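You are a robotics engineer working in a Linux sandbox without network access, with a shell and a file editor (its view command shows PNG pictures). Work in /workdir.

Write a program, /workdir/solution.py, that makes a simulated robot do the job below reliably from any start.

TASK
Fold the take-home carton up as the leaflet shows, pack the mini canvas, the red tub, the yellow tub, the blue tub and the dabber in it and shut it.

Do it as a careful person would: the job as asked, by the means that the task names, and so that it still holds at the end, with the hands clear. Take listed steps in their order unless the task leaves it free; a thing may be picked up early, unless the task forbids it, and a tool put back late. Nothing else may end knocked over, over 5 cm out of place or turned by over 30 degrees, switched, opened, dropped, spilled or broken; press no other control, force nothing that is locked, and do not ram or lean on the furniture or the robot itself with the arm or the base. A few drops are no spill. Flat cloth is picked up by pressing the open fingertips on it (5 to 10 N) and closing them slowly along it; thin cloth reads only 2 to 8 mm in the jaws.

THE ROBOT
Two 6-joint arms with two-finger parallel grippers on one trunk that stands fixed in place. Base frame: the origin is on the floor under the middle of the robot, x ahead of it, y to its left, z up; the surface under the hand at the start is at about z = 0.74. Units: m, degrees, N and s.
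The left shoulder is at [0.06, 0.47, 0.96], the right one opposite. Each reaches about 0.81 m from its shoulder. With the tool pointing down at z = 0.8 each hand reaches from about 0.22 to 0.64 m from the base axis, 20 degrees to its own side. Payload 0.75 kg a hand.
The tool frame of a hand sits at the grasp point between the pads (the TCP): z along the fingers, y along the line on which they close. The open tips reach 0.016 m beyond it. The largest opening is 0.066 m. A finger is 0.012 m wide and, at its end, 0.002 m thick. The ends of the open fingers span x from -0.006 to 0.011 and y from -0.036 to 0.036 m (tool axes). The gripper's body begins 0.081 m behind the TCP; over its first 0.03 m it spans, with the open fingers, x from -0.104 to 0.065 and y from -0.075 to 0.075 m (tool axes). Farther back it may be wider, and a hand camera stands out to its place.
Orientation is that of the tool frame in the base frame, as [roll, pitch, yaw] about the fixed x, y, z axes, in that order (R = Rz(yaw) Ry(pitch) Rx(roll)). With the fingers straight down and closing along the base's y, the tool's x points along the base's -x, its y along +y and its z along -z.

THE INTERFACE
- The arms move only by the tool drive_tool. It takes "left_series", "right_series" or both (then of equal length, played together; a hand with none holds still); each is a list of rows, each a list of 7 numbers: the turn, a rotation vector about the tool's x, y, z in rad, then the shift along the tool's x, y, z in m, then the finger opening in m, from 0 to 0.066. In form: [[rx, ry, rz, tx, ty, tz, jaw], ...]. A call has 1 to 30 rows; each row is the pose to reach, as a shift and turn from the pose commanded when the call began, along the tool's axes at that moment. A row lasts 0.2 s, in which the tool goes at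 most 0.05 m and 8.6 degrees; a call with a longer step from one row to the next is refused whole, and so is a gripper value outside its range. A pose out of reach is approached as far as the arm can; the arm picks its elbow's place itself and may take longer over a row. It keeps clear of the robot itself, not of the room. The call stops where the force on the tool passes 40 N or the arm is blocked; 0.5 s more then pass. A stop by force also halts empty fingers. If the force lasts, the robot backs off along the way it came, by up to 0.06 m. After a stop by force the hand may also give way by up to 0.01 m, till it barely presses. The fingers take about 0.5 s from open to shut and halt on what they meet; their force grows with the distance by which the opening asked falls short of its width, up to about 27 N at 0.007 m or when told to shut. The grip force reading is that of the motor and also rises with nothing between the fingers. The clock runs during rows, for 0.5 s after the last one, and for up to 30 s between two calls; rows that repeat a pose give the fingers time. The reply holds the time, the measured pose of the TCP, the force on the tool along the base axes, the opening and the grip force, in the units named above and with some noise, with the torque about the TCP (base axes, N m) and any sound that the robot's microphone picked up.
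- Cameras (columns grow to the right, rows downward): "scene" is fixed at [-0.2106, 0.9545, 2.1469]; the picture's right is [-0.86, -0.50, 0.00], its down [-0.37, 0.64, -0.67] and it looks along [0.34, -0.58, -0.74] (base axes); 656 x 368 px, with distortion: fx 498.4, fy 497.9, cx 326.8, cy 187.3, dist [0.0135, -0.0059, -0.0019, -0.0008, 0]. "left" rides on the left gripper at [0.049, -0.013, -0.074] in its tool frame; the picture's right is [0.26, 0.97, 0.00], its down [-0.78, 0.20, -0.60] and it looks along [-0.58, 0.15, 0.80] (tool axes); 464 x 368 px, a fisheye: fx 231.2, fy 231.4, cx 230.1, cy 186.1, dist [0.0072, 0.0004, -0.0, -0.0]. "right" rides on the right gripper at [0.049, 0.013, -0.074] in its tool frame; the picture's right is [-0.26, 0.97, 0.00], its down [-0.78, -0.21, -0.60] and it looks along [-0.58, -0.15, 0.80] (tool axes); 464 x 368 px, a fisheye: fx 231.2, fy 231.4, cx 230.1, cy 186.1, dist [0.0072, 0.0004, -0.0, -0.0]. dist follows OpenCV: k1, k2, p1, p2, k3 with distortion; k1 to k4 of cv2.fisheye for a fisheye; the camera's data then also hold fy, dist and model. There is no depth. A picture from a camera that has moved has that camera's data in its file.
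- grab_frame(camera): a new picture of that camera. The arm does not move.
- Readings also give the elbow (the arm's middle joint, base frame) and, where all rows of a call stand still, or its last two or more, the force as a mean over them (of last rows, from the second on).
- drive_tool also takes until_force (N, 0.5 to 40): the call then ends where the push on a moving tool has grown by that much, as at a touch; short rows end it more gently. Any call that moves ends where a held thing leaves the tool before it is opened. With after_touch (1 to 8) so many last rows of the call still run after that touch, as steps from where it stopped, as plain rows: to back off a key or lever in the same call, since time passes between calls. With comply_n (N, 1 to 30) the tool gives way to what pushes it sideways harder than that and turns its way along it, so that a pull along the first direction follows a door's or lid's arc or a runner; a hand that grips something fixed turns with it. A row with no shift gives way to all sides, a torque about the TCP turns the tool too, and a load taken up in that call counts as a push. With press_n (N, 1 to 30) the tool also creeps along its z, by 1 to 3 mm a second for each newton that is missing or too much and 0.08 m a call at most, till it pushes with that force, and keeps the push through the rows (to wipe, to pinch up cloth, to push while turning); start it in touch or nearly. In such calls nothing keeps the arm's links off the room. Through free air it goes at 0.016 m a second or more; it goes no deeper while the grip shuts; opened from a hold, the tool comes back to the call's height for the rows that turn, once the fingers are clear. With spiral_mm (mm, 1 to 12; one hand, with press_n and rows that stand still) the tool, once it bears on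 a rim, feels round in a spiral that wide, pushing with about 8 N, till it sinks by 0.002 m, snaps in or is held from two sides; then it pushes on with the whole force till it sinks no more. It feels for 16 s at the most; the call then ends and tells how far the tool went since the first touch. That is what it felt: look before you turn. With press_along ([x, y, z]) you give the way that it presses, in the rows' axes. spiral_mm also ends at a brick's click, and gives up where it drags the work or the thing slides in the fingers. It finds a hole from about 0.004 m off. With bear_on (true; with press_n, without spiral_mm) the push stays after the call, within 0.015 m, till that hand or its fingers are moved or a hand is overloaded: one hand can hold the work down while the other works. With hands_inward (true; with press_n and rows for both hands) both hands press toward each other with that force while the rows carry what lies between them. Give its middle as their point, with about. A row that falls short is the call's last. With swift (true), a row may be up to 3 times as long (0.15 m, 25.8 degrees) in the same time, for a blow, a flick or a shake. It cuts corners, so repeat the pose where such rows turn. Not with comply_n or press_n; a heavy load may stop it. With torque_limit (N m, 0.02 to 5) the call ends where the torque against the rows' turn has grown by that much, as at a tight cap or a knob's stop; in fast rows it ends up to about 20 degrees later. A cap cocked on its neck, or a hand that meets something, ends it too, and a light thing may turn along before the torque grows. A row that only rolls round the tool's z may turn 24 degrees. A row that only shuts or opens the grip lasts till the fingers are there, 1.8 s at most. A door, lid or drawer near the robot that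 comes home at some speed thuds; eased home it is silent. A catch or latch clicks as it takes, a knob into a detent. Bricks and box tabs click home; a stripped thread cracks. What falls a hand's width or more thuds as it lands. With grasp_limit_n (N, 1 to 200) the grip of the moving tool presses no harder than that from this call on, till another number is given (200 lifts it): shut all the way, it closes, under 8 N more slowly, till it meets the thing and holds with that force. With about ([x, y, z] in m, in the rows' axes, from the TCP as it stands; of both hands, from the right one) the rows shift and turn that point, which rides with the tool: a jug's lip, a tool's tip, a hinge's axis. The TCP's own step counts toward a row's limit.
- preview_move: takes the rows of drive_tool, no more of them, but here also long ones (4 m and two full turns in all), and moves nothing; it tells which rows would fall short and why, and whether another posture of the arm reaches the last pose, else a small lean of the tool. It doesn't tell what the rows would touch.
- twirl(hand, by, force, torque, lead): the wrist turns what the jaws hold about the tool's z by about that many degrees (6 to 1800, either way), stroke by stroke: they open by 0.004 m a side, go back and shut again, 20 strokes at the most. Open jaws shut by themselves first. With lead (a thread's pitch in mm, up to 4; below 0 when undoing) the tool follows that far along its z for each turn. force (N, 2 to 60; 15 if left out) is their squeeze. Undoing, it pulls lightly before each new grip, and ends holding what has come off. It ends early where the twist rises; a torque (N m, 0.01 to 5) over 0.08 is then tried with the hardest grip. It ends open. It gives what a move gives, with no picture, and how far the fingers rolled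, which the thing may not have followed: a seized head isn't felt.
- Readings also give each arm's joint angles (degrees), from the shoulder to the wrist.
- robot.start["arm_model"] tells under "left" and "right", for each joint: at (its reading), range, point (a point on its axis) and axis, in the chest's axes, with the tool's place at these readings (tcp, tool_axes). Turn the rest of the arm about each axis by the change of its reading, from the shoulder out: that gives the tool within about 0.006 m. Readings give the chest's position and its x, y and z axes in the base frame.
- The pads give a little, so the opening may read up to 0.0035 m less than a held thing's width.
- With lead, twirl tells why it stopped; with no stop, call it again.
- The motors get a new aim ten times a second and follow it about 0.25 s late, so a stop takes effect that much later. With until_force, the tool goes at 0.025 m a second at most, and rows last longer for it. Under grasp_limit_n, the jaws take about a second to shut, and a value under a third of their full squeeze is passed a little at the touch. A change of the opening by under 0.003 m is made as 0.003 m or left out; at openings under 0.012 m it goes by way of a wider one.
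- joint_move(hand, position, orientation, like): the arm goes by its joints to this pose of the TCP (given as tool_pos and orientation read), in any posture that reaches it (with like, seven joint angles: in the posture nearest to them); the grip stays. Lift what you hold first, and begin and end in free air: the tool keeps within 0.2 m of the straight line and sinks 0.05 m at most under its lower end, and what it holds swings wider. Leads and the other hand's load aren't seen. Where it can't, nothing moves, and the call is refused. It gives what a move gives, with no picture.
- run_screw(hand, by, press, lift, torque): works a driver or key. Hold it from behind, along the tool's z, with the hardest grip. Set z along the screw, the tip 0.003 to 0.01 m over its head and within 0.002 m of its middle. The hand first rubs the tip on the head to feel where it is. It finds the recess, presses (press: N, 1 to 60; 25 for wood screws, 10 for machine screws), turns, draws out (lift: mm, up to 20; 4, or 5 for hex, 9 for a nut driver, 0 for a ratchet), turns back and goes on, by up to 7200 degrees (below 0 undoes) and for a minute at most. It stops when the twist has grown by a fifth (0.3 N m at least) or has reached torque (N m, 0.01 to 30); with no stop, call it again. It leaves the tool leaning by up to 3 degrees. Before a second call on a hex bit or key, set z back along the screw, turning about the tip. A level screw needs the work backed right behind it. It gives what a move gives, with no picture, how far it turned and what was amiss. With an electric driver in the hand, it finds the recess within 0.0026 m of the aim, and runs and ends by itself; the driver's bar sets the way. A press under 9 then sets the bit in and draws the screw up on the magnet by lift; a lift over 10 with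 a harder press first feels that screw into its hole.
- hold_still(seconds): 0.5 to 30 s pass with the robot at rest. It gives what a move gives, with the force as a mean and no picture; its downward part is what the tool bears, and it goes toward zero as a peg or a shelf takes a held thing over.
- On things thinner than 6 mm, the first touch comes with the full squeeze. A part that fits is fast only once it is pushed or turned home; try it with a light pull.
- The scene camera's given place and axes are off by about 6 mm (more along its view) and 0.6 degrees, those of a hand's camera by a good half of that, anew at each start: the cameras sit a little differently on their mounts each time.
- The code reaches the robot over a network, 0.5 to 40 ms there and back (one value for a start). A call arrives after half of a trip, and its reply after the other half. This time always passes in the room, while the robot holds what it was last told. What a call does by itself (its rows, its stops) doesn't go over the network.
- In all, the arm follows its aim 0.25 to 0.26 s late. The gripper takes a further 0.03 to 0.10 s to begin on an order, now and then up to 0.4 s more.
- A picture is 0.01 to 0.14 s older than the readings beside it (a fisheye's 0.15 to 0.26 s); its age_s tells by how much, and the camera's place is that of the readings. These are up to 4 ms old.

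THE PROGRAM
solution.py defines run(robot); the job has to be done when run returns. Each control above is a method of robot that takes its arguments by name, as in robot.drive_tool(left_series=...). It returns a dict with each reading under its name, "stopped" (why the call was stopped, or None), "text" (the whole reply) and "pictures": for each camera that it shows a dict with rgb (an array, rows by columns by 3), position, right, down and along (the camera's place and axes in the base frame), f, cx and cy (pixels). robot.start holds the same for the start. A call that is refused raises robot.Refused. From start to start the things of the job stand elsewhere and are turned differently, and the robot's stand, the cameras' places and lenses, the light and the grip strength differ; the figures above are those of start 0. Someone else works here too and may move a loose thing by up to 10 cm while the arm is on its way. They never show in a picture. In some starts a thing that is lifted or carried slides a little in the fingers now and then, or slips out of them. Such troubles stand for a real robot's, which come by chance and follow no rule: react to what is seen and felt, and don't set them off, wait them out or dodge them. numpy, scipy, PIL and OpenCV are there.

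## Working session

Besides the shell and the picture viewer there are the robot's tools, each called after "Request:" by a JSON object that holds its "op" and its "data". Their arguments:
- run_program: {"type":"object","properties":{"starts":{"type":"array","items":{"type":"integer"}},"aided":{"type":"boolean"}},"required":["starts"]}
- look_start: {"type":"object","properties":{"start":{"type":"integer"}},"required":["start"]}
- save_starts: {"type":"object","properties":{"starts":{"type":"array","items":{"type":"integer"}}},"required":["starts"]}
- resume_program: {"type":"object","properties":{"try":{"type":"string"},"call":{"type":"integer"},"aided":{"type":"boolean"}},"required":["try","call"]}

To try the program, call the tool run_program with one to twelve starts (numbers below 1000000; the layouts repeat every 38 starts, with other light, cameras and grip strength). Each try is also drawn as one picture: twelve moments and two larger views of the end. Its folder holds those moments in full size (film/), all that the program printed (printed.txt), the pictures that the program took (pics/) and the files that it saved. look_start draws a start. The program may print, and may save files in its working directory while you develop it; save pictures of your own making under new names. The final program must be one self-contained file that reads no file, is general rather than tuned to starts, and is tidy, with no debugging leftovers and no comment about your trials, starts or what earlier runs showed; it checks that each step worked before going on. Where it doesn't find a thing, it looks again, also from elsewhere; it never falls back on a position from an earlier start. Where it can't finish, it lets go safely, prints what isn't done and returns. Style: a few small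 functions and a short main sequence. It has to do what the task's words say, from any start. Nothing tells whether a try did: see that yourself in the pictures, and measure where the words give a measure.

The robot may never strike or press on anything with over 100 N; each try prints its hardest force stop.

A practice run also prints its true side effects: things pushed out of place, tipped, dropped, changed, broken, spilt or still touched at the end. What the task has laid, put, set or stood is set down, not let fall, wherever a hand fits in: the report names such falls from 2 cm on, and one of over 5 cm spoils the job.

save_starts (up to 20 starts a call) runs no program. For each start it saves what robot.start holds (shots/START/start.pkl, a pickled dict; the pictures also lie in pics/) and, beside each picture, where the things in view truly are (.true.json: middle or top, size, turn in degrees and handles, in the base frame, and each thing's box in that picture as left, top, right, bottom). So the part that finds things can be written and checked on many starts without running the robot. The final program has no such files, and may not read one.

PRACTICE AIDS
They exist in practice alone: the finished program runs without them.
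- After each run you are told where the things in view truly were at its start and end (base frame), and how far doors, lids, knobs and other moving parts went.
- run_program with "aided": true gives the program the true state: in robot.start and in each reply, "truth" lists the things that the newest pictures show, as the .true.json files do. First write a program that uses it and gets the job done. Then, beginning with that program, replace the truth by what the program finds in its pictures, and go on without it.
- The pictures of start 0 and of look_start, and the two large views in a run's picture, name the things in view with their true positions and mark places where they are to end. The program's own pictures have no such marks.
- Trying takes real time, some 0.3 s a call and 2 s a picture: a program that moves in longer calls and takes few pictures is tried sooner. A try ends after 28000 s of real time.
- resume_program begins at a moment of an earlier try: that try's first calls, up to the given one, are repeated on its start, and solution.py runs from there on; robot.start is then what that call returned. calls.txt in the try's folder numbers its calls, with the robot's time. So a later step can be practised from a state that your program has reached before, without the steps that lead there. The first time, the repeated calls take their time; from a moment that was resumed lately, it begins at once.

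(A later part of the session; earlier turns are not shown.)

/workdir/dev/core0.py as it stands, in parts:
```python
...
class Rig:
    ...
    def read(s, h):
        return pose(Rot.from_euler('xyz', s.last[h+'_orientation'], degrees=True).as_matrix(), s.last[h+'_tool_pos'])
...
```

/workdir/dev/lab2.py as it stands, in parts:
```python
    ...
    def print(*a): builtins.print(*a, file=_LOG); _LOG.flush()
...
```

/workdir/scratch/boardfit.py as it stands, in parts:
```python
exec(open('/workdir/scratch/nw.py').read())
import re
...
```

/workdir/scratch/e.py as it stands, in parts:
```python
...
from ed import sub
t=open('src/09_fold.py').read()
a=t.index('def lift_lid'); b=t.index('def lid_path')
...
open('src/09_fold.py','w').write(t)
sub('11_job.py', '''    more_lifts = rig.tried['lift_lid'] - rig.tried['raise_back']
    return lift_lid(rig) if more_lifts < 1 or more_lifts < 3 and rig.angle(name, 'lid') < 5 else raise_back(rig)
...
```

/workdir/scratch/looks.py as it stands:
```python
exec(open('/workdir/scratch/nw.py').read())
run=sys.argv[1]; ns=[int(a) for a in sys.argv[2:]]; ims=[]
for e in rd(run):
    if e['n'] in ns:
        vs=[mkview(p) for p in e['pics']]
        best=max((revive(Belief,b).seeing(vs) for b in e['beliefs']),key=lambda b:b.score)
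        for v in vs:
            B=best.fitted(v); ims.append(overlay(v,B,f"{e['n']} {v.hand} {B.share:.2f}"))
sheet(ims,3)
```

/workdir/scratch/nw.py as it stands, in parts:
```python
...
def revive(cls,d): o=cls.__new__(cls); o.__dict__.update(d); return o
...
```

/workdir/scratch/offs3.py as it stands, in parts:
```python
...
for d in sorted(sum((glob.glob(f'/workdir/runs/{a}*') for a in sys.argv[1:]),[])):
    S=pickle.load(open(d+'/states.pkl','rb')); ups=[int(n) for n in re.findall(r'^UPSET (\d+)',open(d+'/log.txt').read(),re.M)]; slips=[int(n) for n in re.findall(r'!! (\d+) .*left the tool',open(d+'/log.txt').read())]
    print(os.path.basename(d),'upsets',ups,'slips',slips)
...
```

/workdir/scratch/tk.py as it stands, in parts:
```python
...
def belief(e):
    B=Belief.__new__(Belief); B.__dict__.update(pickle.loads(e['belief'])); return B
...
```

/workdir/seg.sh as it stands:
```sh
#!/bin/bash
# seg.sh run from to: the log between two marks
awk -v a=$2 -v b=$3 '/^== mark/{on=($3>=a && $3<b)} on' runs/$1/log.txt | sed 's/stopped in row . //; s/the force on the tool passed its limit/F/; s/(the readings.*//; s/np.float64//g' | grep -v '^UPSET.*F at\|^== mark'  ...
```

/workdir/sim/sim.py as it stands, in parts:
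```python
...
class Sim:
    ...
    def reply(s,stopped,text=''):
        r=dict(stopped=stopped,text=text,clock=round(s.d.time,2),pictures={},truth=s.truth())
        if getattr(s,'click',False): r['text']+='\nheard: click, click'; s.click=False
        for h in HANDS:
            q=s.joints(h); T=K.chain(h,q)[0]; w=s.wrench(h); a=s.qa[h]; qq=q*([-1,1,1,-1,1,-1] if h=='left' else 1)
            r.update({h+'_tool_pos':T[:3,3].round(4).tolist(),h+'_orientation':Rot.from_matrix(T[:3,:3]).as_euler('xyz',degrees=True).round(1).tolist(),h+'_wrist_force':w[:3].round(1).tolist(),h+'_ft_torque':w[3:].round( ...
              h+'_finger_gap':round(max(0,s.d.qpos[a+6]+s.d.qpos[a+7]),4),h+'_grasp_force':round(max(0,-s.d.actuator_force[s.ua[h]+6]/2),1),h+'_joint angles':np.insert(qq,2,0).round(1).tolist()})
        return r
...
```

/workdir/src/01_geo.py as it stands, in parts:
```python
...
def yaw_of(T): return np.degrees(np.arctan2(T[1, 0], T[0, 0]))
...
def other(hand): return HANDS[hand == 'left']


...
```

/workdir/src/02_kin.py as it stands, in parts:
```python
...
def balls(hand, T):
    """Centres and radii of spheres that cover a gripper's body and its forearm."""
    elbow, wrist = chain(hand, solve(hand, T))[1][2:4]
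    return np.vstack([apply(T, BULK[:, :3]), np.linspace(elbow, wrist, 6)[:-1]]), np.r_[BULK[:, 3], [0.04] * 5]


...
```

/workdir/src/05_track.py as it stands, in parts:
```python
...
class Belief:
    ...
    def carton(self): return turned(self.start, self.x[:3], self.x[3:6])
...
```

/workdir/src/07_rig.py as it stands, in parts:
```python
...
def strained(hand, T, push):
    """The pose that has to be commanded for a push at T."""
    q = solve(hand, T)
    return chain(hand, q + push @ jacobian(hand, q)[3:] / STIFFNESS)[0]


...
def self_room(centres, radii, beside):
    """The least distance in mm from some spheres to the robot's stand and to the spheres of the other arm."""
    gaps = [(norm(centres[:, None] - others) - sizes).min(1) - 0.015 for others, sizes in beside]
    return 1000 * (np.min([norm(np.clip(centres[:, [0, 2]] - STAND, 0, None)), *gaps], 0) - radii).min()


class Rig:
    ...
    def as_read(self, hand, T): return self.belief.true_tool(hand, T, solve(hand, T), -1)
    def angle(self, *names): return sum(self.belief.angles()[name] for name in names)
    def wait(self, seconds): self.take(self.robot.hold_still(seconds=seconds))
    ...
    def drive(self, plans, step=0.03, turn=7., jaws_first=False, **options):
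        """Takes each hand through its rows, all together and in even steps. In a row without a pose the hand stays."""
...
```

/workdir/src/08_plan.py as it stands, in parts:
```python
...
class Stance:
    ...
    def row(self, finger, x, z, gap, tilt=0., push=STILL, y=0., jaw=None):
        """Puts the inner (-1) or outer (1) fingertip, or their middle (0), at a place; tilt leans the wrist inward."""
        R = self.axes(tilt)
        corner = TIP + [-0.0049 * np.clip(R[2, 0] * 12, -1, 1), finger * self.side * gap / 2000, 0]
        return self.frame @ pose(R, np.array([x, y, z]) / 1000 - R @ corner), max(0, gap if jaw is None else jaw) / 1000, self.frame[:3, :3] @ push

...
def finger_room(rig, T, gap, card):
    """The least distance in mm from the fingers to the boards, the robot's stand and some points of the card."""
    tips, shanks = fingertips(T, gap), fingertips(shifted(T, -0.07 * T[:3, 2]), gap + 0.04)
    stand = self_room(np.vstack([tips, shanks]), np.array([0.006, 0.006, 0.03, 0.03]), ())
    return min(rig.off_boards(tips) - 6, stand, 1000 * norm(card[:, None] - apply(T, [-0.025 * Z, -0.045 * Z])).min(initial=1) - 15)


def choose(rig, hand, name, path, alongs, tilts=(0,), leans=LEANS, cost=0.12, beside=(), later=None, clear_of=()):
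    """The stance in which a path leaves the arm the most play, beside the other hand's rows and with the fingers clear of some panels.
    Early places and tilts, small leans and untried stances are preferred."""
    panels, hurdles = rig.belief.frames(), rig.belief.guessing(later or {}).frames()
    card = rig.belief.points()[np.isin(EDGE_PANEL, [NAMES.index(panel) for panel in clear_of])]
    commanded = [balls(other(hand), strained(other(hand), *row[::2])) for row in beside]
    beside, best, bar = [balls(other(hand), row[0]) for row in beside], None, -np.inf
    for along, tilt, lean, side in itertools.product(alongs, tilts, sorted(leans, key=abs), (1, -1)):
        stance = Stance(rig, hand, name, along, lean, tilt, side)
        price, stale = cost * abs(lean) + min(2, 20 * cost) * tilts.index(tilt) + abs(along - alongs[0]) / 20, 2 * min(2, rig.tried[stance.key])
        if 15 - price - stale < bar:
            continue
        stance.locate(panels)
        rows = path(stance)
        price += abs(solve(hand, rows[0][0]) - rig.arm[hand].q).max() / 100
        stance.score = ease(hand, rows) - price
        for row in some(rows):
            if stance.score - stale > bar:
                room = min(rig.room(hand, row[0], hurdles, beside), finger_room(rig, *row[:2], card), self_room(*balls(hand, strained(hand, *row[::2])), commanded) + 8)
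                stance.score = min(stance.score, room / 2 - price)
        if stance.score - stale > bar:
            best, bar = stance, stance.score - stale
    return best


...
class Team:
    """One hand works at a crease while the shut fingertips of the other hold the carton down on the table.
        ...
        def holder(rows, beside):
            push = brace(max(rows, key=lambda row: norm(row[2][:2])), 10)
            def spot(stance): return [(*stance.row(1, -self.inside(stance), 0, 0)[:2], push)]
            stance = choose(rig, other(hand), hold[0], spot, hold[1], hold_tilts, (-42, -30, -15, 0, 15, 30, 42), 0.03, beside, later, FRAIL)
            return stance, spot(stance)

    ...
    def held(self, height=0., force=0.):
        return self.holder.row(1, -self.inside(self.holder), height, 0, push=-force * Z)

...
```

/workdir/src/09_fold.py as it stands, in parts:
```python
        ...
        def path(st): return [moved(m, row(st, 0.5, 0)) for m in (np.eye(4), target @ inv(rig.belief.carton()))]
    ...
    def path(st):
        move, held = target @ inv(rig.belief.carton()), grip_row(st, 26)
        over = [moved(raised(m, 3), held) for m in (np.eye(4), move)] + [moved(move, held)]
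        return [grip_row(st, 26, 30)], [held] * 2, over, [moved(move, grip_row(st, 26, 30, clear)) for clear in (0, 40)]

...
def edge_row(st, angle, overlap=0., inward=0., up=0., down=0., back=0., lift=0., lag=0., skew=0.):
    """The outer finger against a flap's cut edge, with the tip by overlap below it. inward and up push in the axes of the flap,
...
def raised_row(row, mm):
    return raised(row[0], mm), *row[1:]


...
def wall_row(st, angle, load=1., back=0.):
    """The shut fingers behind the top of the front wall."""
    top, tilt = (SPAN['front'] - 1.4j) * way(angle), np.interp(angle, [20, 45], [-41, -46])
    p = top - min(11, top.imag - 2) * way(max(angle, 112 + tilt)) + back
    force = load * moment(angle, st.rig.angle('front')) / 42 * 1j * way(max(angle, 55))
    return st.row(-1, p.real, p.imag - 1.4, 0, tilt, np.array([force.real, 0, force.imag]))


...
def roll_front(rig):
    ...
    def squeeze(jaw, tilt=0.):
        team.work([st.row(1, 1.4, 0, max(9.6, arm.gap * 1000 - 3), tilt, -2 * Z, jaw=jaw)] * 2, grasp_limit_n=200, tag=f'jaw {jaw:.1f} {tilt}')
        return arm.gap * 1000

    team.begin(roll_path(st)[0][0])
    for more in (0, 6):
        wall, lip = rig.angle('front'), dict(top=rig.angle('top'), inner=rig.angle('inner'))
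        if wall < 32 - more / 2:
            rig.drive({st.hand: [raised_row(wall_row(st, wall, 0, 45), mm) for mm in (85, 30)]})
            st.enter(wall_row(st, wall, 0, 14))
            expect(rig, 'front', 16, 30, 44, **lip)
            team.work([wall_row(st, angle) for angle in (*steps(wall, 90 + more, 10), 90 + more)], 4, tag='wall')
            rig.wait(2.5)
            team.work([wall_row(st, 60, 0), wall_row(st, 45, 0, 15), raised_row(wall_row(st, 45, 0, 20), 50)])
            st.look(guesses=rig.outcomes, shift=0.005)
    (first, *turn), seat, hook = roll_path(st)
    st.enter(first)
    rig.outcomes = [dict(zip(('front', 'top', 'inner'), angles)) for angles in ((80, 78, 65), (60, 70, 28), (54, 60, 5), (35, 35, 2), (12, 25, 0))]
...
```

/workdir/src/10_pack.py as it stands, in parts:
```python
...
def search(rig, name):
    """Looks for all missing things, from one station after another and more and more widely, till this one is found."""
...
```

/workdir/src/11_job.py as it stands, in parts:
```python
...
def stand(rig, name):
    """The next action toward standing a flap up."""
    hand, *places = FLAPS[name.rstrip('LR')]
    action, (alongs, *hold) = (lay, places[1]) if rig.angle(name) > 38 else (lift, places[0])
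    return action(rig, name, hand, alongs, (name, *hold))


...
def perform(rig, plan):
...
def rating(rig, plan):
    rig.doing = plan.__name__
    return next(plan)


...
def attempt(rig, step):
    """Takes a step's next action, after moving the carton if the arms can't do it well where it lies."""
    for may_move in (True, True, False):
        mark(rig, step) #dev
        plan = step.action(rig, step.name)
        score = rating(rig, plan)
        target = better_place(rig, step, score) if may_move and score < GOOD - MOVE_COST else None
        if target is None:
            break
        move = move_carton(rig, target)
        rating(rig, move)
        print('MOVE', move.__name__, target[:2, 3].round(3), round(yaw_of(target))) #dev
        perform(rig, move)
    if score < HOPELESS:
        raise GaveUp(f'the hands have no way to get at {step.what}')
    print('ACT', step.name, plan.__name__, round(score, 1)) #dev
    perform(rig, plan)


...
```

```bash
cd /workdir && cat > scratch/selfroom.py <<'E'
exec(open('/workdir/scratch/nw.py').read())
import builtins
def load(d,n):
    d=pickle.loads(pickle.load(open(d+'/states.pkl','rb'))[n]); g=revive(Rig,d)
    g.arm={h:revive(Arm,a) for h,a in d['arm'].items()}; g.belief=revive(Belief,dict(d['belief'],views=None)); return g
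teams=[]
_T=Team.__init__
def init(s,*a,**k): _T(s,*a,**k); s.path=a[3]; teams.append(s)
Team.__init__=init
for d in sorted(glob.glob('/workdir/runs/063_start*')):
    L=open(d+'/log.txt').read().split('== mark ')
    for seg in L[1:]:
        m=re.search(r'^ACT (sideL|wingL) lift (\S+)',seg,re.M)
        if not m: continue
        n=int(seg.split()[0]); g=load(d,n); name=m[1]
        # undo the stale counts is not needed: the mark precedes the plan
        teams.clear(); plan=stand(g,name); g.doing='lift'; sc=next(plan); t=teams[0]; st=t.worker
        rows=t.path(st)+[edge_row(st,0,back=8,lift=7)]; hr=t.held(0,15)
        out=[]
        for conv in (lambda h,T:T, g.as_read):
            B=balls(t.holder.hand,strained(t.holder.hand,conv(t.holder.hand,hr[0]),hr[2]))
            W=[balls(st.hand,strained(st.hand,conv(st.hand,r[0]),r[2])) for r in rows]
            out.append((round(min(self_room(*w,()) for w in W)),round(min(self_room(w[0]+[9,0,0],w[1],[(B[0]+[9,0,0],B[1])]) for w in W))))
        ev=re.findall(r'would meet the (\S+ \S+); short by (\S+)',seg) or re.findall('UPSET \d+ (.{20})',seg)
        print(os.path.basename(d),n,name,m[2],round(sc,1),g.belief.carton()[:2,3].round(3),round(yaw_of(g.belief.carton())),'true',out[0],'read',out[1],ev)
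E
python3 scratch/selfroom.py
```

```text
063_start114 75 sideL 2.9 2.9 [ 0.381 -0.131] 6 true (3, 65) read (-1, 60) [("robot's body", '0.008')]
063_start114 90 sideL 2.5 2.5 [ 0.381 -0.134] 6 true (3, 68) read (0, 60) ['a pose was out of re']
063_start114 107 sideL 2.1 2.1 [ 0.382 -0.135] 6 true (3, 38) read (1, 30) ['a pose was out of re']
063_start114 123 sideL 2.2 2.2 [ 0.383 -0.138] 6 true (4, 40) read (1, 32) []
063_start114 427 wingL 1.9 1.9 [ 0.447 -0.112] 19 true (15, 35) read (7, 29) [('other arm', '0.004'), ('other arm', '0.01')]
063_start114 451 wingL 1.6 1.6 [ 0.431 -0.116] 18 true (4, 37) read (-3, 31) [("robot's body", '0.006')]
063_start114 467 wingL 2.0 2.0 [ 0.433 -0.112] 18 true (6, 38) read (-1, 32) ['a pose was out of re']
063_start114 483 wingL 2.1 2.1 [ 0.434 -0.108] 17 true (7, 39) read (1, 33) []
063_start115 75 sideL 2.7 2.7 [ 0.407 -0.112] -5 true (24, 47) read (29, 34) []
063_start115 393 wingL 2.8 2.8 [ 0.38  -0.127] 2 true (3, 40) read (-1, 39) [("robot's body", '0.009')]
063_start115 411 wingL 1.9 1.9 [ 0.377 -0.125] 2 true (1, 42) read (-3, 47) ['a pose was out of re']
063_start115 426 wingL 2.4 2.4 [ 0.378 -0.123] 2 true (2, 38) read (-2, 41) ['a pose was out of re']
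063_start115 442 wingL 2.5 2.5 [ 0.379 -0.122] 2 true (3, 41) read (-2, 41) ['a pose was out of re']
063_start115 459 wingL 4.1 4.1 [ 0.382 -0.117] 2 true (6, 42) read (1, 42) []
063_start117 161 sideL 4.1 4.1 [ 0.426 -0.109] 5 true (43, 49) read (45, 50) []
063_start117 520 wingL 0.4 0.4 [ 0.459 -0.102] 17 true (32, 40) read (36, 39) []
063_start119 90 sideL 2.5 2.5 [ 0.405 -0.11 ] -7 true (22, 47) read (26, 41) []
063_start119 451 wingL 4.8 4.8 [ 0.397 -0.134] -1 true (29, 42) read (25, 46) []
063_start120 81 sideL 4.9 4.9 [ 0.389 -0.089] -4 true (7, 46) read (10, 44) []
063_start120 406 wingL 4.4 4.4 [ 0.379 -0.133] 0 true (10, 41) read (8, 43) []
063_start125 79 sideL 3.7 3.7 [ 0.39  -0.124] 0 true (8, 53) read (7, 44) []
063_start125 402 wingL 4.4 4.4 [ 0.389 -0.128] 0 true (19, 43) read (13, 43) []
063_start59 79 sideL 4.6 4.6 [ 0.397 -0.08 ] -6 true (15, 35) read (25, 25) []
063_start59 384 wingL 3.2 3.2 [ 0.39  -0.125] 5 true (3, 39) read (0, 44) [("robot's body", '0.011')]
063_start59 401 wingL 2.0 2.0 [ 0.391 -0.12 ] 5 true (4, 42) read (-1, 53) []
063_start61 83 sideL 3.7 3.7 [ 0.407 -0.065] -13 true (26, 40) read (24, 46) []
063_start61 465 wingL 2.0 2.0 [ 0.403 -0.132] 10 true (1, 29) read (3, 31) ['stopped in row 15 (l']
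063_start61 488 wingL 2.0 2.0 [ 0.402 -0.132] 9 true (1, 30) read (4, 31) [('other arm', '0.003'), ('other arm', '0.011')]
063_start61 522 wingL 4.9 4.9 [ 0.404 -0.136] -1 true (36, 48) read (38, 51) []
063_start62 72 sideL 4.0 4.0 [ 0.41  -0.108] 5 true (28, 51) read (30, 53) []
063_start62 387 wingL 1.7 1.7 [ 0.44  -0.102] 7 true (43, 43) read (45, 52) []
063_start62 428 wingL 2.2 2.2 [ 0.436 -0.103] 7 true (36, 57) read (39, 63) []
063_start63 75 sideL 3.3 3.3 [ 0.382 -0.094] 6 true (4, 52) read (5, 49) []
063_start63 428 wingL 4.1 4.1 [ 0.385 -0.128] -1 true (16, 43) read (21, 44) []
063_start64 121 sideL 4.9 4.9 [ 0.39  -0.087] -5 true (7, 46) read (9, 50) []
063_start64 436 wingL 2.1 2.1 [ 0.378 -0.128] 2 true (1, 40) read (6, 44) []
063_start66 84 sideL 4.6 4.6 [ 0.436 -0.088] 4 true (53, 48) read (44, 51) []
063_start66 559 wingL 2.9 2.9 [ 0.432 -0.166] 9 true (28, 25) read (27, 10) [('other arm', '0.004'), ('other arm', '0.014'), ('other arm', '0.015')]
063_start66 586 wingL 4.4 4.4 [ 0.445 -0.173] 0 true (72, 44) read (70, 29) []/workdir/scratch/selfroom.py:24: SyntaxWarning: invalid escape sequence '\d'
  ev=re.findall(r'would meet the (\S+ \S+); short by (\S+)',seg) or re.findall('UPSET \d+ (.{20})',seg)
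```

```bash
cd /workdir && python3 - <<'E'
import sys; sys.path.insert(0,'scratch'); from ed import sub
sub('08_plan.py',"""    commanded = [balls(other(hand), strained(other(hand), *row[::2])) for row in beside]
""","""    commanded = [rig.as_commanded(other(hand), row) for row in beside]
""")
sub('08_plan.py',"""                room = min(rig.room(hand, row[0], hurdles, beside), finger_room(rig, *row[:2], card), self_room(*balls(hand, strained(hand, *row[::2])), commanded) + 8)
""","""                own = rig.as_commanded(hand, row)
                room = min(rig.room(hand, row[0], hurdles, beside), finger_room(rig, *row[:2], card), self_room(*own, commanded) + 8, self_room(*own, ()) + 1)
""")
sub('07_rig.py',"""    def angle(self, *names)""","""    def as_commanded(self, hand, row): return balls(hand, strained(hand, self.as_read(hand, row[0]), row[2]))
    def angle(self, *names)""")
sub('07_rig.py',"""        slipped, cut_short = re.search(r'row (\\d+).*left the tool', reply['stopped'] or ''), reply['stopped'] or 'out of reach' in reply['text']
""","""        slipped, fell_short = re.search(r'row (\\d+).*left the tool', reply['stopped'] or ''), 'out of reach' in reply['text']
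        cut_short = reply['stopped'] or fell_short
        self.tried['fell short'] += fell_short
""")
sub('11_job.py',"""        score = rating(rig, plan)
        target""","""        score = rating(rig, plan) - rig.tried['fell short']
        target""")
sub('11_job.py',"""        perform(rig, move)
""","""        perform(rig, move)
        rig.tried['fell short'] = 0
""")
E
W=230 ./seg.sh 063_start66 272 345 | cut -c1-230
```

```text
ACT front crease_lip 3.1
 stances front r along 0 lean -8 tilt 26 side -1 score 3.1;
 see 274 r 0.74 0.74x276 top-5 inner+4 mm+7
 #279 grip | r [-7 -126  33] e[-1 2 -1] F[1 1 2] gap 3.2/14 | front=46 top=14 inner=1 fearL=76 sideR=75 fearR=74 | [0.449, -0.069, 0.742] 6.0 0
 #280 down | r [-7 -142  7] e[-1 -0 -1] F[2 0 9] gap 7.3/14 | front=7 top=42 inner=5 | [0.449, -0.069, 0.742] 6.0 0
 #281 bend | r [-6 -144  5] e[-0 -1 -1] F[-11 -7  9] gap 3.0/13 | front=0 top=105 inner=8 | [0.449, -0.069, 0.742] 6.0 0
 see 286 lr 0.92 0.93x105 0.92x305 
  -> 286 t=392 [ 0.455 -0.07 ] 6 front=13(13) top=56(59)
ACT front roll_front 10.5
 stances front r along 0 lean -8 tilt 0 side -1 score 11.6; front l along 0 lean 0 tilt 30 side -1 score 10.5;
 see 289 rl 0.82 0.80x269 0.82x445 top-7 inner+4
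 see 293 r 0.80 0.80x269 top-8 inner+5
   !! 297 (right hand): the arm was blocked (hand on something outside); 
UPSET 297 (right hand): the arm was blocked (hand on something outside); the commanded pose is now the measured one
 see 304 lr 0.81 0.91x169 0.81x341 front+29 top+24 inner+6 wingL+4
WRONG 304 {'front': 29, 'top': 24}
  -> 304 t=412 [ 0.46  -0.066] 8 front=41(12) top=49(25)
ACT front roll_front 8.9
 stances front r along 0 lean 0 tilt 0 side -1 score 12.1; front l along 0 lean 0 tilt 30 side 1 score 8.9;
 see 307 rl 0.59 0.45x167 0.59x366 front+21 top+33 inner+11
WRONG 307 {'front': 21, 'top': 33}
 see 307 rl 0.61 0.48x169 0.61x369 front+20 top+34 inner+10
WRONG 307 {'front': 20, 'top': 34}
 see 311 r 0.46 0.46x164 front+20 top+35 inner+10
 see 311 r 0.46 0.46x163 front+20 top+35 inner+10
UPSET 311 the carton does not look as expected
 see 316 lr 0.84 0.90x157 0.84x309 front+18 top+34 inner+10 wingL+4
WRONG 316 {'top': 34}
  -> 316 t=431 [ 0.463 -0.071] 8 front=31(12) top=58(25) inner=9(-1)
ACT front roll_front 10.4
 stances front r along 0 lean -8 tilt 0 side -1 score 11.4; front l along 0 lean 0 tilt 30 side -1 score 10.4;
 see 319 rl 0.60 0.47x200 0.60x376 front+18 top+34 inner+10
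WRONG 319 {'top': 34}
 see 319 rl 0.61 0.47x201 0.61x376 front+18 top+34 inner+11
WRONG 319 {'top': 34}
 see 324 r 0.43 0.43x190 front+18 top+34 inner+11
 see 324 r 0.29 0.29x141 front+18 top+34 inner+11
UPSET 324 the carton does not look as expected
 see 329 lr 0.84 0.88x159 0.84x312 front+18 top+33 inner+11
WRONG 329 {'top': 33}
  -> 329 t=447 [ 0.466 -0.072] 8 front=30(13) top=58(25) inner=9(-1)
ACT front roll_front 8.8
 stances front r along 0 lean 0 tilt 0 side -1 score 12.1; front l along 0 lean 0 tilt 30 side 1 score 8.8;
 see 332 rl 0.57 0.49x194 0.57x392 front+10 top+35 inner+12 fearL+4
WRONG 332 {'top': 35}
 see 332 rl 0.58 0.51x193 0.58x393 front+10 top+36 inner+12 fearL+4
WRONG 332 {'top': 36}
 see 337 r 0.48 0.48x183 front+10 top+36 inner+12 fearL+5
 see 337 r 0.48 0.48x183 front+10 top+36 inner+12 fearL+5
UPSET 337 the carton does not look as expected
 see 342 lr 0.76 0.89x151 0.76x328 front+9 top+35 inner+11 fearL+4
WRONG 342 {'top': 35}
  -> 342 t=466 [ 0.468 -0.074] 9 front=22(13) top=60(25) inner=10(-1)
ACT front roll_front 5.2
 stances front r along 0 lean 8 tilt 0 side -1 score 11.0; front l along 0 lean 15 tilt 30 side 1 score 5.2;
 see 345 rl 0.69 0.56x156 0.69x367 front+6 top+37 inner+14
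WRONG 345 {'top': 37}
 see 350 r 0.54 0.54x148 front+6 top+37 inner+14
WRONG 350 {'top': 37}
 see 350 r 0.54 0.54x148 front+6 top+37 inner+14
WRONG 350 {'top': 37}
 #354 wall /16 | r [ 1 -109  30] e[-4 16 5] F[6 1 -6] gap 0.0/26 | hold 26 | front=12 top=26 inner=-2 | [0.467, -0.074, 0.741] 9.0 0
 #355 wall /16 | r [-2 -97 32] e[-7 5 -5] F[-1 -1 -5] gap 0.0/26 | hold 24 | | [0.467, -0.074, 0.741] 9.0 0
 #356 wall /16 | r [5 -94 38] e[0 3 -0] F[-0 -1 -4] gap 0.0/26 | hold 24 | | [0.467, -0.074, 0.741] 9.0 0
 see 359 r 0.76 0.76x99 front+6 top+36 inner+13
WRONG 359 {'top': 36}
 #363 wall /16 | r [-0 -108  31] e[-5 16 5] F[8 0 -5] gap 0.0/26 | hold 26 | | [0.467, -0.074, 0.741] 9.0 0
 #364 wall /16 | r [-3 -96 34] e[-7 3 -4] F[-1 -1 -5] gap 0.0/26 | hold 26 | | [0.467, -0.075, 0.741] 9.0 0
 #365 wall /16 | r [5 -91 40] e[0 2 2] F[0 -1 -3] gap 0.0/26 | hold 27 | | [0.467, -0.075, 0.741] 9.0 0
 see 368 r 0.73 0.73x97 front+6 top+36 inner+14
WRONG 368 {'top': 36}
 #371 over /16 | r [ 2 -110  43] e[-3 8 1] F[-7 -1 5] gap 60.2/0 | hold 24 | front=6 top=20 | [0.467, -0.075, 0.741] 9.0 0
 #372 over /16 | r [ 7 -106  40] e[3 -9 -5] F[2 -0 -5] gap 43.7/0 | hold 25 | front=12 top=23 | [0.467, -0.075, 0.741] 9.0 0
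 #373 over /16 | r [3 -95 43] e[-1 -4 -4] F[0 -0 -4] gap 35.9/0 | hold 25 | | [0.467, -0.075, 0.741] 9.0 0
 #374 over /16 | r [-6 -93 32] e[-10 -4 -15] F[-0 -1 -5] gap 32.7/0 | hold 25 | | [0.467, -0.075, 0.741] 9.0 0
 #375 over /16 | r [-7 -82 36] e[-11  4 -9] F[-4 -2 -0] gap 26.7/0 | hold 26 | | [0.467, -0.075, 0.741] 9.0 0
 #376 over /16 | r [-9 -49 47] e[-14 34  2] F[10 6 -4] gap 29.7/0 | hold 27 | | [0.467, -0.075, 0.741] 9.0 0
 #377 over /16 | r [0 -68 64] e[-4 15 13] F[2 1 3] gap 44.3/0 | hold 29 | | [0.467, -0.076, 0.741] 9.0 0
 #378 over /16 | r [8 -85 48] e[4 -3 1] F[-1 -1 -6] gap 38.1/0 | hold 25 | | [0.467, -0.077, 0.741] 9.0 0
 #379 over /16 | r [10 -110  36] e[6 -26 -7] F[-9 -4 2] gap 28.6/0 | hold 23 | | [0.467, -0.077, 0.741] 9.0 0
 #380 over /16 | r [-6 -82  9] e[-10  0 -14] F[-9 -5 3] gap 31.6/0 | hold 23 | | [0.467, -0.077, 0.741] 9.0 0
 #381 over /16 | r [4 -80  5] e[-1 3 1] F[-9 -4 5] gap 31.6/0 | hold 22 | | [0.467, -0.077, 0.741] 9.0 0
 #382 over /16 | r [6 -79  5] e[2 3 2] F[-4 -3 4] gap 31.6/0 | hold 23 | | [0.467, -0.077, 0.741] 9.0 0
 #383 pinch /16 | r [4 -86  5] e[-0 4 2] F[9 7 -1] gap 15.9/0 | hold 23 | | [0.467, -0.077, 0.741] 9.0 0
 #384 jaw 12.9 0.0 /16 | r [3 -88  5] e[-1 3 2] F[10 6 -1] gap 12.7/0 | hold 22 | | [0.467, -0.077, 0.741] 9.0 0
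 #385 jaw 9.8 0.0 /16 | r [2 -90  5] e[-2 3 2] F[6 4 -1] gap 8.9/0 | hold 25 | | [0.467, -0.077, 0.741] 9.0 0
 #386 jaw 9.0 0.0 /16 | r [2 -90  5] e[-2 3 2] F[5 5 -1] gap 8.9/0 | hold 24 | | [0.467, -0.077, 0.741] 9.0 0
 #387 jaw 5.8 0.0 /16 | r [2 -91  5] e[-2 2 2] F[7 6 0] gap 5.9/0 | hold 23 | | [0.467, -0.077, 0.741] 9.0 0
 #388 jaw 9.0 0.0 /16 | r [2 -92  5] e[-2 1 2] F[-0 1 -0] gap 9.7/0 | hold 25 | | [0.467, -0.077, 0.741] 9.0 0
 #389 up /16 | r [1 -92 86] e[-3 1 -2] F[-0 1 -5] gap 65.9/0 | hold 24 | | [0.467, -0.077, 0.741] 9.0 0
 see 390 r 0.72 0.72x161 
 see 394 lr 0.85 0.87x224 0.85x389 
  -> 394 t=529 [ 0.47  -0.075] 9 front=13(12) top=24(23) inner=-2(-2)
```

```bash
cd /workdir && cat r.sh b.sh; ls dev; sed -n 290,300p runs/063_start66/calls.txt; python3 scratch/looks.py 063_start66 293 304 307
```

```text
#!/bin/bash
# r.sh try call "OPT" files...
T=$1; N=$2; shift 2; /workdir/b.sh "$@"
python3 - <<PY
import pickle,glob
S=pickle.load(open(sorted(glob.glob('/workdir/runs/$T*'))[0]+'/states.pkl','rb'))
open('/workdir/solution.py','a').write('\nRESUME=($N,%r)\n'%S[$N])
PY
#!/bin/bash
# b.sh "OPT dict" [extra dev files]: development build
cd /workdir; O=${1:-"{}"}; shift; { cat src/[01]*.py; echo; echo "OPT = $O"; cat dev/lab2.py; for f in "$@"; do cat dev/$f; done; } > solution.py; python3 -m py_compile solution.py
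act1.py
act10.py
act11.py
act2.py
act3.py
act4.py
act5.py
act6.py
act7.py
act8.py
act9.py
cam0.py
core0.py
e1.py
e2.py
e3.py
e4.py
e5.py
e6.py
e7.py
e8.py
e9.py
el.py
eye1.py
f1.py
f2.py
f3.py
f4.py
f5.py
f6.py
f7.py
f8.py
g1.py
g2.py
g3.py
g4.py
g5.py
g6.py
geo1.py
h1.py
h2.py
i0.py
i1.py
i2.py
i3.py
j1.py
k1.py
k2.py
kin0.py
lab0.py
lab1.py
lab2.py
m1.py
model0.py
p1.py
p2.py
p3.py
p4.py
probe.py
raw.py
rig1.py
rig2.py
t_ear.py
t_from.py
t_look.py
t_raise.py
t_score.py
t_seat.py
t_shut.py
t_start.py
t_sync.py
track0.py
track1.py
view0.py
which.py
290 399.7 s drive_tool
291 400.4 s drive_tool
292 401.1 s drive_tool
293 401.4 s grab_frame
294 402.7 s drive_tool
295 403.7 s drive_tool
296 404.4 s drive_tool
297 405.4 s drive_tool
298 407.3 s drive_tool
299 409.4 s drive_tool
300 410.1 s joint_move
```

View /workdir/scratch/a.png

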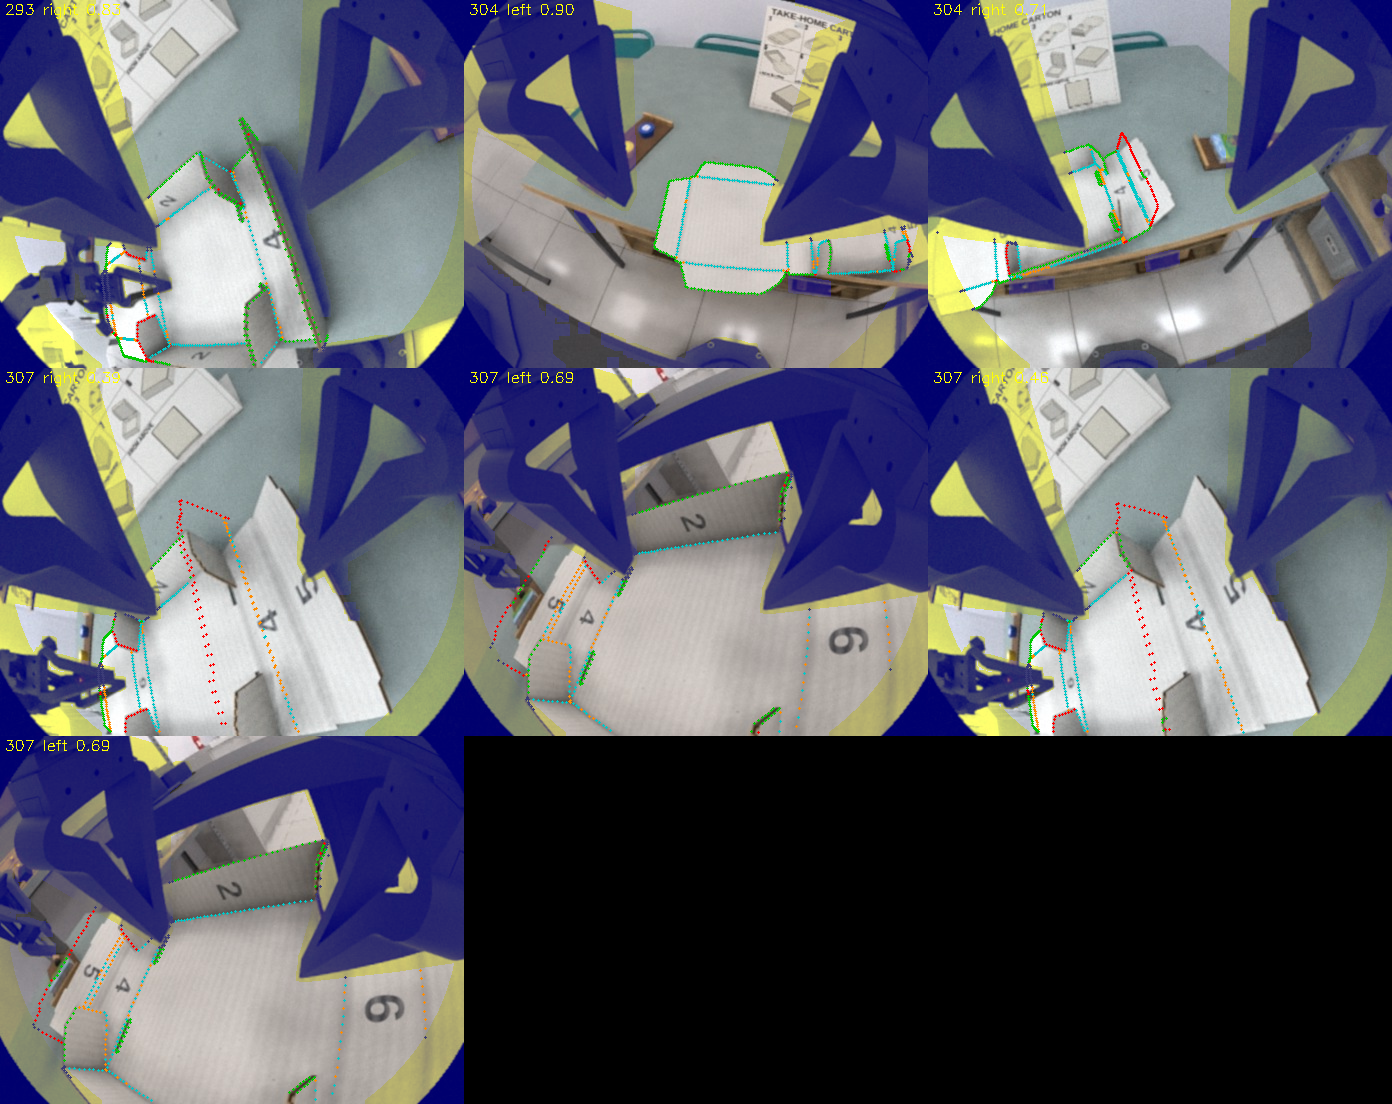

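```bash
cd /workdir && python3 - <<'E'
import sys; sys.path.insert(0,'scratch'); from ed import sub
sub('09_fold.py',"""            rig.drive({st.hand: [raised_row(wall_row(st, wall, 0, 45), mm) for mm in (85, 30)]})
""","""            rig.drive({st.hand: [raised_row(wall_row(st, wall, 0, 45), mm) for mm in (85, 30)]}, jaws_first=True, grasp_limit_n=200)
""")
E
grep -n "WRONG\|MENDED" runs/05[678]_*/log.txt runs/063*/log.txt | cut -c1-120; cat scratch/mend2.py
```

```text
runs/056_start81/log.txt:89:MENDED fearL -13 -3 -3.0
runs/056_start81/log.txt:357:WRONG 690 {'top': -22}
runs/056_start82/log.txt:48:MENDED bearR -9 0 -0.2
runs/056_start82/log.txt:232:WRONG 378 {'inner': -41}
runs/056_start82/log.txt:238:WRONG 381 {'inner': -41}
runs/056_start82/log.txt:240:WRONG 381 {'inner': -41}
runs/056_start82/log.txt:245:WRONG 390 {'inner': -41}
runs/056_start82/log.txt:251:WRONG 393 {'inner': -41}
runs/056_start82/log.txt:253:WRONG 393 {'inner': -42}
runs/056_start82/log.txt:255:WRONG 395 {'inner': -41}
runs/056_start82/log.txt:257:WRONG 395 {'inner': -42}
runs/056_start82/log.txt:263:WRONG 407 {'top': 26}
runs/056_start82/log.txt:269:WRONG 410 {'top': 22, 'inner': -23}
runs/056_start82/log.txt:272:WRONG 418 {'top': 24, 'inner': -21}
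runs/056_start82/log.txt:278:WRONG 421 {'top': 23, 'inner': -25}
runs/056_start82/log.txt:280:WRONG 423 {'top': 23, 'inner': -25}
runs/056_start86/log.txt:73:MENDED fearL -13 -2 -2.4
runs/056_start86/log.txt:485:WRONG 753 {'flap': -33}
runs/056_start87/log.txt:86:MENDED bearL -10 0 -0.0
runs/056_start87/log.txt:276:WRONG 450 {'wingL': -33}
runs/056_start87/log.txt:278:WRONG 450 {'wingL': -34}
runs/056_start87/log.txt:280:WRONG 455 {'wingL': -34}
runs/056_start87/log.txt:282:WRONG 455 {'wingL': -34}
runs/056_start87/log.txt:284:WRONG 458 {'wingL': -34}
runs/056_start89/log.txt:95:MENDED bearL -10 2 0.1
runs/056_start92/log.txt:73:MENDED fearL -13 0 0.1
runs/056_start92/log.txt:112:MENDED lid 2 -6 0.0
runs/056_start94/log.txt:86:MENDED fearL -11 -1 -0.4
runs/056_start94/log.txt:446:WRONG 678 {'flap': -33}
runs/056_start94/log.txt:450:WRONG 684 {'flap': -27}
runs/056_start95/log.txt:84:MENDED fearL -14 1 0.1
runs/057_start121/log.txt:53:MENDED bearR -11 0 -0.3
runs/057_start121/log.txt:86:MENDED fearL -12 0 -0.1
runs/057_start121/log.txt:108:MENDED bearL -11 0 -0.0
runs/057_start124/log.txt:74:MENDED fearL -12 -1 -1.8
runs/057_start124/log.txt:96:MENDED bearL -11 -4 -1.8
runs/057_start76/log.txt:73:MENDED fearL -14 -3 -2.3
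runs/057_start76/log.txt:94:MENDED bearL -12 -3 -2.3
runs/057_start78/log.txt:457:WRONG 693 {'flap': -26}
runs/057_start79/log.txt:81:MENDED bearR -13 -1 -0.8
runs/057_start79/log.txt:469:WRONG 774 {'lid': 31}
runs/057_start79/log.txt:475:WRONG 784 {'lid': 30}
runs/057_start79/log.txt:481:WRONG 787 {'lid': 29}
runs/057_start79/log.txt:483:WRONG 790 {'lid': 29}
runs/057_start79/log.txt:485:WRONG 790 {'lid': 29}
runs/057_start79/log.txt:537:WRONG 848 {'mm': 25}
runs/057_start80/log.txt:77:MENDED fearL -12 0 -0.0
runs/057_start80/log.txt:98:MENDED bearL -13 -1 -1.5
runs/057_start80/log.txt:131:MENDED fearL 74 60 58.9
runs/057_start80/log.txt:157:MENDED fearL 61 76 90.9
runs/057_start80/log.txt:176:WRONG 298 {'top': 35}
runs/057_start80/log.txt:182:WRONG 301 {'top': 36}
runs/057_start80/log.txt:184:WRONG 303 {'top': 36}
runs/057_start80/log.txt:186:WRONG 303 {'top': 36}
runs/057_start80/log.txt:191:WRONG 312 {'top': 48}
runs/057_start80/log.txt:196:WRONG 321 {'top': 49}
runs/057_start80/log.txt:523:MENDED wingL 97 81 95.6
runs/057_start84/log.txt:34:MENDED bearR -11 3 -0.4
runs/057_start84/log.txt:450:WRONG 696 {'flap': -26}
runs/057_start88/log.txt:83:MENDED fearL -11 1 -2.0
runs/057_start90/log.txt:63:MENDED fearR -13 -1 -0.9
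runs/057_start91/log.txt:73:MENDED fearL -14 -2 -1.5
runs/057_start91/log.txt:446:WRONG 698 {'flap': -22}
runs/058_start20/log.txt:80:MENDED fearL -15 1 0.1
runs/058_start20/log.txt:101:MENDED bearL -13 0 0.0
runs/058_start20/log.txt:432:WRONG 652 {'flap': -23}
runs/058_start21/log.txt:48:MENDED bearR -12 2 -0.1
runs/058_start21/log.txt:87:MENDED fearL -11 0 -0.0
runs/058_start21/log.txt:108:MENDED bearL -11 0 -0.0
runs/058_start22/log.txt:81:MENDED fearL -9 0 0.1
runs/058_start22/log.txt:92:MENDED bearR -13 -1 -0.9
runs/058_start22/log.txt:441:WRONG 675 {'flap': -30}
runs/058_start22/log.txt:445:WRONG 683 {'flap': -25}
runs/058_start23/log.txt:44:MENDED bearR -11 3 -0.4
runs/058_start24/log.txt:149:MENDED fearL 72 61 58.0
runs/058_start24/log.txt:184:MENDED fearL 58 74 73.3
runs/058_start25/log.txt:85:MENDED fearL -10 -1 0.1
runs/058_start25/log.txt:97:WRONG 164 {'fearR': -82}
runs/058_start25/log.txt:103:WRONG 167 {'fearR': -83}
runs/058_start25/log.txt:105:WRONG 172 {'fearR': -82}
runs/058_start25/log.txt:447:WRONG 678 {'mm': 32}
runs/058_start25/log.txt:468:WRONG 704 {'lid': 25}
runs/058_start25/log.txt:478:WRONG 715 {'flap': 85}
runs/058_start25/log.txt:484:WRONG 730 {'flap': 85}
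runs/058_start25/log.txt:490:WRONG 733 {'flap': 85}
runs/058_start25/log.txt:496:WRONG 748 {'flap': 85}
runs/058_start25/log.txt:502:WRONG 751 {'flap': 84}
runs/058_start25/log.txt:507:WRONG 765 {'flap': 84}
runs/058_start25/log.txt:517:WRONG 782 {'flap': 84}
runs/058_start25/log.txt:527:WRONG 799 {'flap': 84}
runs/058_start25/log.txt:537:WRONG 816 {'flap': 84}
runs/058_start25/log.txt:547:WRONG 833 {'flap': 84}
runs/058_start25/log.txt:557:WRONG 850 {'flap': 76}
runs/058_start25/log.txt:567:WRONG 867 {'flap': 75}
runs/058_start25/log.txt:577:WRONG 884 {'flap': 74}
runs/058_start25/log.txt:587:WRONG 901 {'flap': 73}
runs/058_start25/log.txt:597:WRONG 918 {'flap': 73}
runs/058_start25/log.txt:607:WRONG 935 {'flap': 73}
runs/058_start25/log.txt:617:WRONG 952 {'flap': 72}
runs/058_start25/log.txt:627:WRONG 969 {'flap': 72}
runs/058_start25/log.txt:637:WRONG 986 {'flap': 71}
runs/058_start25/log.txt:644:WRONG 988 {'flap': 71}
runs/058_start25/log.txt:646:WRONG 996 {'flap': 71}
runs/058_start25/log.txt:656:WRONG 1013 {'flap': 70}
runs/058_start25/log.txt:666:WRONG 1030 {'flap': 70}
runs/058_start27/log.txt:83:MENDED fearL -12 0 0.1
runs/058_start27/log.txt:138:MENDED fearL 74 59 58.9
runs/058_start27/log.txt:169:MENDED fearL 61 75 74.7
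runs/058_start27/log.txt:180:WRONG 293 {'front': -28}
runs/058_start27/log.txt:182:WRONG 293 {'front': -28}
runs/058_start30/log.txt:107:MENDED bearL -8 -1 -0.1
runs/058_start30/log.txt:148:MENDED fearL 76 64 62.9
runs/058_start30/log.txt:169:MENDED fearL 64 77 88.3
runs/063_start117/log.txt:84:MENDED bearR -12 0 -0.4
runs/063_start119/log.txt:120:WRONG 204 {'bearR': -94}
runs/063_start119/log.txt:126:WRONG 207 {'bearR': -94}
runs/063_start119/log.txt:128:WRONG 211 {'bearR': -94}
runs/063_start119/log.txt:472:WRONG 733 {'flap': -21}
runs/063_start120/log.txt:48:MENDED bearR -10 0 -0.3
runs/063_start120/log.txt:449:WRONG 685 {'flap': -22}
runs/063_start125/log.txt:60:MENDED fearR -13 0 -0.8
runs/063_start125/log.txt:72:MENDED fearL -12 0 -0.1
runs/063_start125/log.txt:90:MENDED bearL -11 -3 -0.1
runs/063_start61/log.txt:130:WRONG 219 {'bearR': -92}
runs/063_start61/log.txt:136:WRONG 222 {'bearR': -92}
runs/063_start61/log.txt:138:WRONG 225 {'bearR': -93}
runs/063_start61/log.txt:145:WRONG 237 {'bearR': -97}
runs/063_start61/log.txt:151:WRONG 240 {'bearR': -98}
runs/063_start61/log.txt:153:WRONG 243 {'bearR': -98}
runs/063_start62/log.txt:76:MENDED fearL -14 -1 -0.1
runs/063_start63/log.txt:73:MENDED fearL -11 -1 -0.1
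runs/063_start63/log.txt:94:MENDED bearL -11 0 -0.1
runs/063_start63/log.txt:106:WRONG 181 {'bearR': -93}
runs/063_start63/log.txt:112:WRONG 184 {'bearR': -93}
runs/063_start63/log.txt:114:WRONG 188 {'bearR': -93}
runs/063_start64/log.txt:30:WRONG 54 {'sideR': 60}
runs/063_start64/log.txt:32:WRONG 58 {'sideR': 61}
runs/063_start66/log.txt:182:WRONG 304 {'front': 29, 'top': 24}
runs/063_start66/log.txt:188:WRONG 307 {'front': 21, 'top': 33}
runs/063_start66/log.txt:190:WRONG 307 {'front': 20, 'top': 34}
runs/063_start66/log.txt:195:WRONG 316 {'top': 34}
runs/063_start66/log.txt:201:WRONG 319 {'top': 34}
runs/063_start66/log.txt:203:WRONG 319 {'top': 34}
runs/063_start66/log.txt:208:WRONG 329 {'top': 33}
runs/063_start66/log.txt:214:WRONG 332 {'top': 35}
runs/063_start66/log.txt:216:WRONG 332 {'top': 36}
runs/063_start66/log.txt:221:WRONG 342 {'top': 35}
runs/063_start66/log.txt:227:WRONG 345 {'top': 37}
runs/063_start66/log.txt:229:WRONG 350 {'top': 37}
runs/063_start66/log.txt:231:WRONG 350 {'top': 37}
runs/063_start66/log.txt:236:WRONG 359 {'top': 36}
runs/063_start66/log.txt:241:WRONG 368 {'top': 36}
exec(open('/workdir/scratch/nw.py').read())
ims=[]
for run,n,name,val in (('041_start10',214,'sideL',36),('041_start2',217,'sideL',30),('041_start8',324,'sideL',121)):
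  for e in rd(run):
    if e['n']==n:
        vs=[mkview(p) for p in e['pics']]
        best=max((revive(Belief,b).seeing(vs) for b in e['beliefs']),key=lambda b:b.score)
        i=NAMES.index(name)
        for B in (best,best.guessing({name:best.angles()[name]},6).seeing(vs),best.guessing({name:val},6).seeing(vs)):
            print(run,round(B.angles()[name]),B.edges[i].round(1),B.found[i].round(1),round(B.score,1))
        for v in vs:
            ims.append(overlay(v,best.fitted(v),f'{run} {v.hand} same')); ims.append(overlay(v,B.fitted(v),f'{run} {v.hand} rival'))
sheet(ims,4)
```

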